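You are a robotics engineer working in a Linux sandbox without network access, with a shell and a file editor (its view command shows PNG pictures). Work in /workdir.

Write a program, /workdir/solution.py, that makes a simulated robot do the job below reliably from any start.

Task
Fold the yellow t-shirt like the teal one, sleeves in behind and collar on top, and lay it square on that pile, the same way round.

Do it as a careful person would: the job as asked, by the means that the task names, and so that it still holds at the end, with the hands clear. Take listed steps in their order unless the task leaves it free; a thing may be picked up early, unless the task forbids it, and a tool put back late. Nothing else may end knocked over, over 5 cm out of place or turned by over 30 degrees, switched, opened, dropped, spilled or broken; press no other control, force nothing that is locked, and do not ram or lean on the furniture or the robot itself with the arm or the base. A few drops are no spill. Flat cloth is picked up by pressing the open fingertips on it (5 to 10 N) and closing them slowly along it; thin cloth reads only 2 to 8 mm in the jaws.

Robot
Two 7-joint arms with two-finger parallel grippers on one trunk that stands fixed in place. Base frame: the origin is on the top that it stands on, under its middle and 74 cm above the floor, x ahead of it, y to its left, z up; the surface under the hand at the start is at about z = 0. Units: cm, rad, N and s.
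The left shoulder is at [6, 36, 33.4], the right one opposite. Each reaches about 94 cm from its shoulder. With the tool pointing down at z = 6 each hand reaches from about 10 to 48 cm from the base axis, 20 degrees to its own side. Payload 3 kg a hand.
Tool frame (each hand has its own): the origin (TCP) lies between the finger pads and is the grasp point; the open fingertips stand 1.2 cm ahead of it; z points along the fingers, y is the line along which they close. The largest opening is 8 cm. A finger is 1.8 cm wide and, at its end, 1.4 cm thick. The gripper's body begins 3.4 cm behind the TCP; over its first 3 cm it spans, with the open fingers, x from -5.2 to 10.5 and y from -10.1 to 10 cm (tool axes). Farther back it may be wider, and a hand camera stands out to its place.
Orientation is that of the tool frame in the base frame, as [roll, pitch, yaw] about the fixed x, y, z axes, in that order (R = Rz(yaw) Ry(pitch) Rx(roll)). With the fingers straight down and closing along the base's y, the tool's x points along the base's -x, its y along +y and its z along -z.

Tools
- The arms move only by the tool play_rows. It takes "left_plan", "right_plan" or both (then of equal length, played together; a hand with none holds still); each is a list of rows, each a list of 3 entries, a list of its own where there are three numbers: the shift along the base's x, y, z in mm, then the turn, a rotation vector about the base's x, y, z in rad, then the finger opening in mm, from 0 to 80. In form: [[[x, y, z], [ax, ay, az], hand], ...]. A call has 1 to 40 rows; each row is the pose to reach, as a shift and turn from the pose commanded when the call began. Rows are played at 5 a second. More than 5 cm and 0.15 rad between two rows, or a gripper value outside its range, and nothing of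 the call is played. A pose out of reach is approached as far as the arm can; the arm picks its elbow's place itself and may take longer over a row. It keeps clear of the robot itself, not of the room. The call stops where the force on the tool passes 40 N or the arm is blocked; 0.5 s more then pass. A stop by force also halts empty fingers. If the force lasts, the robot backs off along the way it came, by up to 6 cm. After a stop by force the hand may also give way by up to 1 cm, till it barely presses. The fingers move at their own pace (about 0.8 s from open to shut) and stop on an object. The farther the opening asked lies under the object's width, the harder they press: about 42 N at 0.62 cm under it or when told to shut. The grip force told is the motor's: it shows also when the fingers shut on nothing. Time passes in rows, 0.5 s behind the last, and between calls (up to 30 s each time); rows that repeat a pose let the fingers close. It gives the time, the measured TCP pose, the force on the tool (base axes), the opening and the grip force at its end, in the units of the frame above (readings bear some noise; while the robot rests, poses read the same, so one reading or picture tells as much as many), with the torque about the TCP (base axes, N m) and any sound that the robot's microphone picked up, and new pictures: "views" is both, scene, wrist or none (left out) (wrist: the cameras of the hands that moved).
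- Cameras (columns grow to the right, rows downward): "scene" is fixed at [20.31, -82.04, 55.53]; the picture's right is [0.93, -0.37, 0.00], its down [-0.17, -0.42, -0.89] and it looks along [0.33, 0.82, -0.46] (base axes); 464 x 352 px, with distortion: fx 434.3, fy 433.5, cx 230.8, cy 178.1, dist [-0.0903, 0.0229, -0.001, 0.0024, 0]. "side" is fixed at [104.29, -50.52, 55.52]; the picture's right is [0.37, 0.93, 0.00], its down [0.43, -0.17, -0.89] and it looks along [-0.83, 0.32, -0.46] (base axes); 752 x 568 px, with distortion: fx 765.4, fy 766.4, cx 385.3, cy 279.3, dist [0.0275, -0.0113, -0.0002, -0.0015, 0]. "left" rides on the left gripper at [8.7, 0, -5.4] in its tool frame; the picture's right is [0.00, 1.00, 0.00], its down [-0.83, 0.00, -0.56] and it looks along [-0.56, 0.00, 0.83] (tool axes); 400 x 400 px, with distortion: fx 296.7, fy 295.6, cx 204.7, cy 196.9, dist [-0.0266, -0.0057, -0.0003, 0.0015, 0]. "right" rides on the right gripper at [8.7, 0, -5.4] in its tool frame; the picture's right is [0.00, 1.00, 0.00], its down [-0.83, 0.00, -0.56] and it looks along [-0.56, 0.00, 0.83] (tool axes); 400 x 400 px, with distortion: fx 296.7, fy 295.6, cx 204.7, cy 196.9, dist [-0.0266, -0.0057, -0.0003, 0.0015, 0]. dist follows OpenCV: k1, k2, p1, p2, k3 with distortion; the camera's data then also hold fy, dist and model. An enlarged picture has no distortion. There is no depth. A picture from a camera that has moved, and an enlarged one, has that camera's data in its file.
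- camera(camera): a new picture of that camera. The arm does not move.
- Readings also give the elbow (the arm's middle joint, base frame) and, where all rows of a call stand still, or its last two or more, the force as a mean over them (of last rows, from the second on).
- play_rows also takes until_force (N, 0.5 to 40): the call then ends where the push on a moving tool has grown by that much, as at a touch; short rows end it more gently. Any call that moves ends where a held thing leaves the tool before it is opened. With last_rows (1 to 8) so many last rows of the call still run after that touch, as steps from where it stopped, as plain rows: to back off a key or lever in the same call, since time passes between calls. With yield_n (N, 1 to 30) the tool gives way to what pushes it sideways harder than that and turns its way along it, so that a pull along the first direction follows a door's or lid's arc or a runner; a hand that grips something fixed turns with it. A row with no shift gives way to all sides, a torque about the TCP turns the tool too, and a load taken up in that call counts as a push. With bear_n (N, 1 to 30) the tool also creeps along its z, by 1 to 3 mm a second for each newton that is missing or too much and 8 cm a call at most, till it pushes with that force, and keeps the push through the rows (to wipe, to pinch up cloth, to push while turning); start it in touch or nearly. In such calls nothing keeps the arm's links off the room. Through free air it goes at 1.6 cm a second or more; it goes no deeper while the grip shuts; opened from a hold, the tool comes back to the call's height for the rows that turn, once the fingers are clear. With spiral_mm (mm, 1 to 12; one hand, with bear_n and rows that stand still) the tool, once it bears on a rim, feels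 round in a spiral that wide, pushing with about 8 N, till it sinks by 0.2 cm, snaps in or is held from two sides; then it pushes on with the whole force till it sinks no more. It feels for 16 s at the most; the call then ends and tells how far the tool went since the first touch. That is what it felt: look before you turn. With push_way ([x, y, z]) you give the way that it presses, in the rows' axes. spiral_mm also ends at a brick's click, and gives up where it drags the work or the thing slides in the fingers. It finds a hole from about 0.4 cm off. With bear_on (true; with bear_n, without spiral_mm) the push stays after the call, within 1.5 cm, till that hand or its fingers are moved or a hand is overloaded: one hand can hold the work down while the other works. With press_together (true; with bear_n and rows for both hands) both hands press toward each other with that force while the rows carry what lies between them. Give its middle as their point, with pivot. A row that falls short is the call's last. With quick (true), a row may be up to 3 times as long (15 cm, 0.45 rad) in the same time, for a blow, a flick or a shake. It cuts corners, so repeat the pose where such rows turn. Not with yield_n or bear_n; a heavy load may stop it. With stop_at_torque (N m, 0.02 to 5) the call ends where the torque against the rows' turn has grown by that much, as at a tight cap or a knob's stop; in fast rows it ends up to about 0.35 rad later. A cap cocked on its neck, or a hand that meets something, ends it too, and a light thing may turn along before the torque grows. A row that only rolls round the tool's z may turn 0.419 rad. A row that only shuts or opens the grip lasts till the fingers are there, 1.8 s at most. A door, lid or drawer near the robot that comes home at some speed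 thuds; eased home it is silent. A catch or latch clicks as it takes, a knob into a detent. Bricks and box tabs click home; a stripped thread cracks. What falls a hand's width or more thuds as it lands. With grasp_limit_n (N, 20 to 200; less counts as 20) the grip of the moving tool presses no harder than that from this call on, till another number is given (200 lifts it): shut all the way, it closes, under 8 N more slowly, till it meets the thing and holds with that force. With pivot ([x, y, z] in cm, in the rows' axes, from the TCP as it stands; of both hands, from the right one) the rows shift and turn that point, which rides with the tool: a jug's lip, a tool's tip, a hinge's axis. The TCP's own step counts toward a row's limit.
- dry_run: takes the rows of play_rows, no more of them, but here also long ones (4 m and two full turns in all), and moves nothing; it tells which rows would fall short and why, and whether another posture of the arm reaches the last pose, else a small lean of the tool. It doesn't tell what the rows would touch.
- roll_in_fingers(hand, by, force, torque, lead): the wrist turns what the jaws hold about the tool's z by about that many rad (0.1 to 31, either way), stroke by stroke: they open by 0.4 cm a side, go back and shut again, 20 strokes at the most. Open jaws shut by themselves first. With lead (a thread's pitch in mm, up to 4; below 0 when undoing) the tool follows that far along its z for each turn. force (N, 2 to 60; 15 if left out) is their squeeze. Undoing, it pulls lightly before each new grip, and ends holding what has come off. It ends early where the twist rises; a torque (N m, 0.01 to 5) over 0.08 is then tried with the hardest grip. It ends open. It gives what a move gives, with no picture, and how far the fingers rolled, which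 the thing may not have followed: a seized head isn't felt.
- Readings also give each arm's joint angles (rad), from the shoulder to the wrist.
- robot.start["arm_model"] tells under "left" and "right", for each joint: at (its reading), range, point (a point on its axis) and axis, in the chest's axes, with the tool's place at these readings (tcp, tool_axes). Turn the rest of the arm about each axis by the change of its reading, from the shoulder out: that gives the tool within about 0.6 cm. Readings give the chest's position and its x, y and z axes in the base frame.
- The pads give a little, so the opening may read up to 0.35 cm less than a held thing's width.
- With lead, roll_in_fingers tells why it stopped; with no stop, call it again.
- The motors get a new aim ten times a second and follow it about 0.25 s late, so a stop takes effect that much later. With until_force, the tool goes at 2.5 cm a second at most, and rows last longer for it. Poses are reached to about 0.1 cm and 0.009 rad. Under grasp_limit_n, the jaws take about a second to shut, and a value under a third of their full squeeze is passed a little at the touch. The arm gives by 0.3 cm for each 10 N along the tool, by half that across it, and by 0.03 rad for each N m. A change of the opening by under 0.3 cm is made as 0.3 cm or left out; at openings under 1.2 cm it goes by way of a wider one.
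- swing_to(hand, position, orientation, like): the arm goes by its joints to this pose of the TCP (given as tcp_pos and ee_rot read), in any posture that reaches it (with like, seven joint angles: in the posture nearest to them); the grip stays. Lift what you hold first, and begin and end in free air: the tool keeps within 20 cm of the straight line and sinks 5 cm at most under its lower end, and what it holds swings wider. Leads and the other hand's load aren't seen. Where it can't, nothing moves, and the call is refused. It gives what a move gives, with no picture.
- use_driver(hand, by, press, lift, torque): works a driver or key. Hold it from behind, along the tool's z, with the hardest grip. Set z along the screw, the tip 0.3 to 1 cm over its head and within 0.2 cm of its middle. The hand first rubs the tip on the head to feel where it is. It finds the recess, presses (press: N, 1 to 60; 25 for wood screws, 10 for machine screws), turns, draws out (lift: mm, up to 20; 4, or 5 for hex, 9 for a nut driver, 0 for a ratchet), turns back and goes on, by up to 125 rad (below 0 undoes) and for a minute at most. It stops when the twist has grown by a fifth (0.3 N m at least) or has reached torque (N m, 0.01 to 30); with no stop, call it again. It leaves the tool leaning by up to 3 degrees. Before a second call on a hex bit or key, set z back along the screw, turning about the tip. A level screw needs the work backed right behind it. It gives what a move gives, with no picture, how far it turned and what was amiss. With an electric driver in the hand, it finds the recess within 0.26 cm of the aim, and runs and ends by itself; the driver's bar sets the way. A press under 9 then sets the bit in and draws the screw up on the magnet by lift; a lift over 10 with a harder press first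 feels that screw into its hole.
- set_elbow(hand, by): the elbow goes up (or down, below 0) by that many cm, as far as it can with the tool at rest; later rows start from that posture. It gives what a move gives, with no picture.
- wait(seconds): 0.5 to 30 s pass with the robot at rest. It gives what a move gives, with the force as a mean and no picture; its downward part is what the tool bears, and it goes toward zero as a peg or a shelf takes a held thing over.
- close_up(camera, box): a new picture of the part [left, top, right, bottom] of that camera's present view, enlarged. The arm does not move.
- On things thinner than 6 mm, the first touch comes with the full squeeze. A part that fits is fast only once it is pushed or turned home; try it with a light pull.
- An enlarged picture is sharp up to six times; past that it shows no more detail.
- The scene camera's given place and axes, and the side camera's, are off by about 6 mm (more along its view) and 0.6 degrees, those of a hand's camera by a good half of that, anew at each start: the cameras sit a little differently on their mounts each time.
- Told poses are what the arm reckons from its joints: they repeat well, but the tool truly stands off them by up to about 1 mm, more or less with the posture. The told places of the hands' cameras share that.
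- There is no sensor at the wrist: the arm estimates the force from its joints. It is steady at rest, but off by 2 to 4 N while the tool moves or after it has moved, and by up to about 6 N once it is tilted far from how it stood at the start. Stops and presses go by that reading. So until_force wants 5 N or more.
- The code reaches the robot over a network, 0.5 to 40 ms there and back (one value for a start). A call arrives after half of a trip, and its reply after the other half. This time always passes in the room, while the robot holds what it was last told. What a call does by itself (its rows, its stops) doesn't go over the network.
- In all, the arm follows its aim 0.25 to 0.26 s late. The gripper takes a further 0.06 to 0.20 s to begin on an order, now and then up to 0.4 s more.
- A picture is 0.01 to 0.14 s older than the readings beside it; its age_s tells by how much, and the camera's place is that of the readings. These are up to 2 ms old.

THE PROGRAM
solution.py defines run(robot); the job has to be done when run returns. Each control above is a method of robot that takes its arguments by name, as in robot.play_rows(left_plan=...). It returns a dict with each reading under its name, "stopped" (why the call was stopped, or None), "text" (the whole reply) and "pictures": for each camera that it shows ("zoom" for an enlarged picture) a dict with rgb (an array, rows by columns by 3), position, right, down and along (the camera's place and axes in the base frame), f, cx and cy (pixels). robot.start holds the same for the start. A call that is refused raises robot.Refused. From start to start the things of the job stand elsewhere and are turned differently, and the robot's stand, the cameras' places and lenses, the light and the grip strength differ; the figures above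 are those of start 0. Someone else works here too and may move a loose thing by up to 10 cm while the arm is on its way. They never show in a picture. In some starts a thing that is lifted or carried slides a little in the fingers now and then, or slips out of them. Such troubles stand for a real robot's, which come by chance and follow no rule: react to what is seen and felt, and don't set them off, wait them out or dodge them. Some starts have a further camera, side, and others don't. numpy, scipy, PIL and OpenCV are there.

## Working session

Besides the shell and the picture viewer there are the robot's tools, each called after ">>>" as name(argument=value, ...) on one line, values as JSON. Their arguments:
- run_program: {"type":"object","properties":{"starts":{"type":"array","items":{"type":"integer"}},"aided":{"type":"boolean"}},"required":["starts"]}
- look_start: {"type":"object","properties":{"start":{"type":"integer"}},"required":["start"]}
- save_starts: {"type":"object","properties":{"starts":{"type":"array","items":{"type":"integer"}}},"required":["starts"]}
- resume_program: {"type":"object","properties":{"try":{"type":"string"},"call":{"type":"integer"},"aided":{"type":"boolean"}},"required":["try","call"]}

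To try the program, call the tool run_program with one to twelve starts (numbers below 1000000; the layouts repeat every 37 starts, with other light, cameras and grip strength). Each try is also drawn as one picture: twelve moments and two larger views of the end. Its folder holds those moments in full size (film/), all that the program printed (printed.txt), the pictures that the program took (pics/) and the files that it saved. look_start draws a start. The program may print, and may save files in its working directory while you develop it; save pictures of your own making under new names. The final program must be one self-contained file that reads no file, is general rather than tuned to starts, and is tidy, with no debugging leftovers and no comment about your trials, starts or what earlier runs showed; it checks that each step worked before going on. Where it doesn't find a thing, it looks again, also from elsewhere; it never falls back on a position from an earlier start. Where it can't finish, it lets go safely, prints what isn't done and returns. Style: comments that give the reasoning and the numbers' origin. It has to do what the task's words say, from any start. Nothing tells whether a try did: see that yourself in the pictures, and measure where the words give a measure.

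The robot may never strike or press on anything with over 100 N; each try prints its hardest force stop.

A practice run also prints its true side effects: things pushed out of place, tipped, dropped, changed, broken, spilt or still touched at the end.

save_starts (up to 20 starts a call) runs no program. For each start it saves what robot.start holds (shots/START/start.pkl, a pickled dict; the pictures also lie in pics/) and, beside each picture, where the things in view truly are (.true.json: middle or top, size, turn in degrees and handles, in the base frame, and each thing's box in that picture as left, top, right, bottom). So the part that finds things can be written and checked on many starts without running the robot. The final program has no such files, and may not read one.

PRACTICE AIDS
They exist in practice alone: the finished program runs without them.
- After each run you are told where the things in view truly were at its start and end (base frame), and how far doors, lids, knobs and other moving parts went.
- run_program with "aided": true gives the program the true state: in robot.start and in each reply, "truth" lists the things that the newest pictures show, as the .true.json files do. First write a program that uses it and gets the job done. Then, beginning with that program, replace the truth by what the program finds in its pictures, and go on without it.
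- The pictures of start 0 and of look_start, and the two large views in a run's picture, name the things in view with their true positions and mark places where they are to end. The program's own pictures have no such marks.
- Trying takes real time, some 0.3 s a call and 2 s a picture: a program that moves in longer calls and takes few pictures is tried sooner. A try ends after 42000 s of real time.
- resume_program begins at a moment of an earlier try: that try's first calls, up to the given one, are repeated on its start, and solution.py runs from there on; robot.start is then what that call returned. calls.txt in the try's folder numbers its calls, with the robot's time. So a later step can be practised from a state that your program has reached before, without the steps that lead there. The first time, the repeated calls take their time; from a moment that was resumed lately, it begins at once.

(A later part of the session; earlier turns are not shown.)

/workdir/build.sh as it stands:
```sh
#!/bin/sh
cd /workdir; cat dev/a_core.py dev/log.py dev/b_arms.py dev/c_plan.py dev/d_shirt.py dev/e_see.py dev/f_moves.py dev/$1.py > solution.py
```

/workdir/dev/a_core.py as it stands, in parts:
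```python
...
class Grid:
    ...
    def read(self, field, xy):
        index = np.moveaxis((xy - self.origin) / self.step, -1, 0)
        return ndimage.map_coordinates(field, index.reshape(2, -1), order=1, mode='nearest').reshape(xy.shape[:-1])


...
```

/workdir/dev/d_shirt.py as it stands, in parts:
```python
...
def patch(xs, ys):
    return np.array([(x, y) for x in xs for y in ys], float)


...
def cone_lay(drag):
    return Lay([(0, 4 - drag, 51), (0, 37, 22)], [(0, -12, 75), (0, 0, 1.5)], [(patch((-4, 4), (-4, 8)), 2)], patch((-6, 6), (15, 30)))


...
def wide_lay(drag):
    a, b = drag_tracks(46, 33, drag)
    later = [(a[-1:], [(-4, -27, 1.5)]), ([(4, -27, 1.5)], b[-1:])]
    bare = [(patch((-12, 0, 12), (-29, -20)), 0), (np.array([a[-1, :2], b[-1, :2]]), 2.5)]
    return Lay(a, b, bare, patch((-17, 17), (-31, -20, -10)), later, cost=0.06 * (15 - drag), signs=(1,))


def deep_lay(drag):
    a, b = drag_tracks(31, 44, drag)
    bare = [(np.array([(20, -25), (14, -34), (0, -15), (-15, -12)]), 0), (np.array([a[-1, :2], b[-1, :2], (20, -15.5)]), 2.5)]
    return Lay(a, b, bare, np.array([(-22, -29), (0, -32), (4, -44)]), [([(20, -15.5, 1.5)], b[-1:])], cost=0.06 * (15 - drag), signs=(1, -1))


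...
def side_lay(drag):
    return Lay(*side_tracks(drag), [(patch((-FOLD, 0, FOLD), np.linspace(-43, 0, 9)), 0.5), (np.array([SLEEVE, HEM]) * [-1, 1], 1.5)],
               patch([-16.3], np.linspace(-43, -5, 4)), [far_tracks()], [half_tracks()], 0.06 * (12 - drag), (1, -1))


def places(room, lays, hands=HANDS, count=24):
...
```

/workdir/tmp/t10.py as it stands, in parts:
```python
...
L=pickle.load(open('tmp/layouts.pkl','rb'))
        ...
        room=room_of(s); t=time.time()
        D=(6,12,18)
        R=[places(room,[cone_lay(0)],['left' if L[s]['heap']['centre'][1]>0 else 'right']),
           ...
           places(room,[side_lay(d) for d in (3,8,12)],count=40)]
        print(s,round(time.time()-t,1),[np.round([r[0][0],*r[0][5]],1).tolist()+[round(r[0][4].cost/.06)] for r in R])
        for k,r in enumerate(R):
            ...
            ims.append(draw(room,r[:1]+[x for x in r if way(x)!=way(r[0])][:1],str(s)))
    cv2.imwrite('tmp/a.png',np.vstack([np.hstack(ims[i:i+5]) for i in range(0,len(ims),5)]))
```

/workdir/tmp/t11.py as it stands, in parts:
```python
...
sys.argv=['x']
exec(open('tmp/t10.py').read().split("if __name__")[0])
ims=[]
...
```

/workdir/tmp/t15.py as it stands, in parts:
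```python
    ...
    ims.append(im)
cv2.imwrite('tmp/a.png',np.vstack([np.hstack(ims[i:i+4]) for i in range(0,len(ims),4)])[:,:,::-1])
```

```bash
cd /workdir && python3 - <<'EOF'
s=open('tmp/t10.py').read()
a=s.index("        D=(6,12,18)"); b=s.index("        print(s,round")
s=s[:a]+"""        D=(3,9,15)
        R=[places(room,[cone_lay(0)],['left' if L[s]['heap']['centre'][1]>0 else 'right']),
           places(room,[wide_lay(d) for d in D]),
           places(room,[deep_lay(d) for d in D]),
           places(room,[side_lay(d) for d in (3,8,12)],count=40)]
"""+s[b:]
s=s.replace("[np.round([r[0][0],*r[0][5]],1).tolist()+[round(r[0][4].cost/.06)] for r in R]","[np.round([r[0][0],*r[0][5]],1).tolist()+[round(r[0][4].cost/.06)] if r else None for r in R]").replace("k==4","k==3").replace("ims[i:i+5]","ims[i:i+4]").replace("len(ims),5","len(ims),4")
open('tmp/t10.py','w').write(s)
EOF
python3 tmp/t10.py 2 13 5 31
```

```text
2 10.8 [[0.3, 0.0, 0], [2.3, 0.3, 0.3, 0.2, 12], [1.5, 0.5, 0.3, 0], [3.8, 0.7, 0.9, 1.4, 0]]
13 8.3 [[0.2, 0.1, 0], [1.7, 0.2, 0.3, 0.2, 12], [1.3, 0.6, 0.4, 0], [2.7, 0.6, 0.5, 0.9, 0]]
5 10.1 [[0.0, 0.0, 0], [1.0, 0.4, 0.1, 0.2, 0], [1.0, 0.4, 0.3, 0], [2.3, 0.2, 0.6, 0.4, 9]]
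31 9.3 [[0.0, 0.0, 0], [0.4, 0.1, 0.0, 0.2, 0], [1.4, 0.2, 0.1, 0], [0.7, 0.3, 0.0, 0.3, 0]]
```

View /workdir/tmp/a.png

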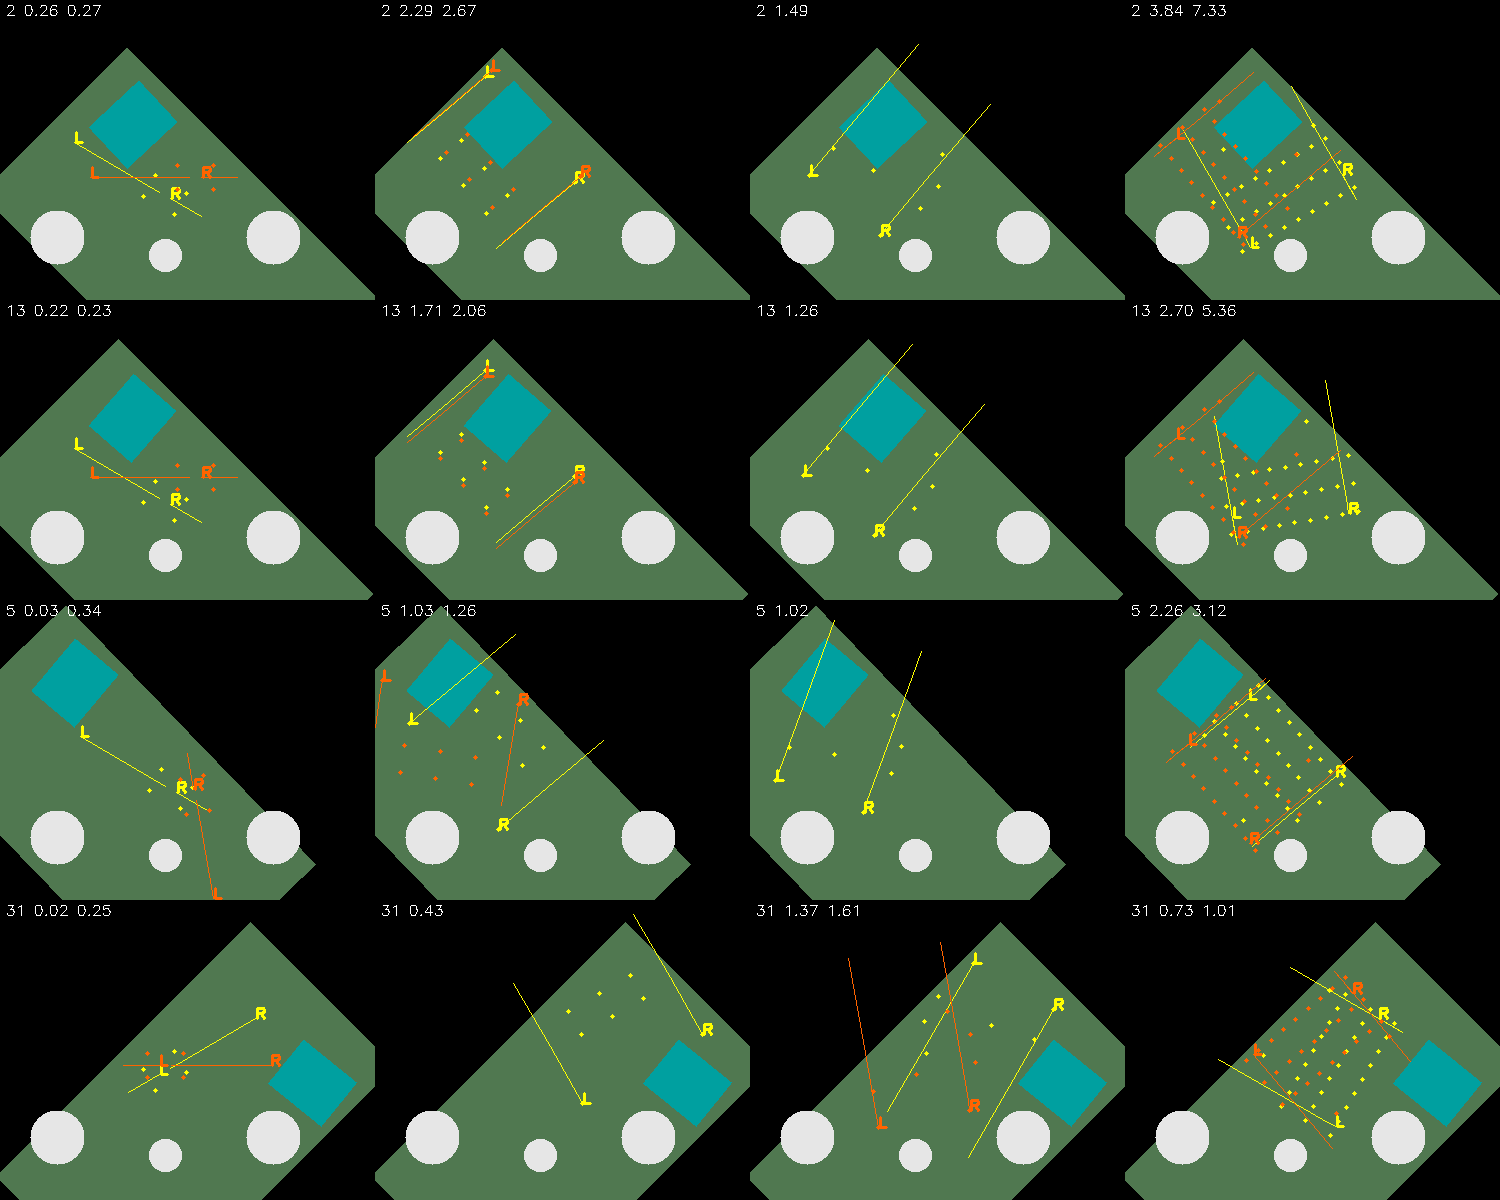

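```bash
cd /workdir && python3 - <<'EOF'
s=open('dev/d_shirt.py').read()
s=s.replace("bare = [(patch((-12, 0, 12), (-29, -20)), 0), (np.array([a[-1, :2], b[-1, :2]]), 2.5)]","bare = [(patch((-11, 0, 11), (-28, -20)), 0), (np.array([a[-1, :2], b[-1, :2]]), 2.5), (patch((-11, 0, 11), [0]), 0)]")
open('dev/d_shirt.py','w').write(s)
EOF
python3 tmp/t10.py 2 13 8 34 1 | cut -c1-200
```

```text
2 13.0 [[0.3, 0.0, 0], [4.2, 1.0, 0.3, 0.9, 0], [1.5, 0.5, 0.3, 0], [3.8, 0.7, 0.9, 1.4, 0]]
13 11.5 [[0.2, 0.1, 0], [3.1, 0.5, 0.2, 0.6, 0], [1.3, 0.6, 0.4, 0], [2.7, 0.6, 0.5, 0.9, 0]]
8 10.8 [[0.2, 0.0, 0], [2.3, 0.6, 0.2, 0.7, 0], [1.2, 0.6, 0.3, 0], [3.1, 0.6, 0.4, 1.0, 0]]
34 9.2 [[0.3, 0.1, 0], [4.4, 1.0, 0.3, 0.9, 6], [1.8, 0.7, 0.4, 0], [6.3, 1.0, 0.7, 1.9, 0]]
1 10.1 [[0.1, 0.1, 0], [1.6, 0.5, 0.2, 0.3, 0], [1.1, 0.4, 0.2, 0], [2.6, 0.3, 0.4, 1.4, 0]]
```

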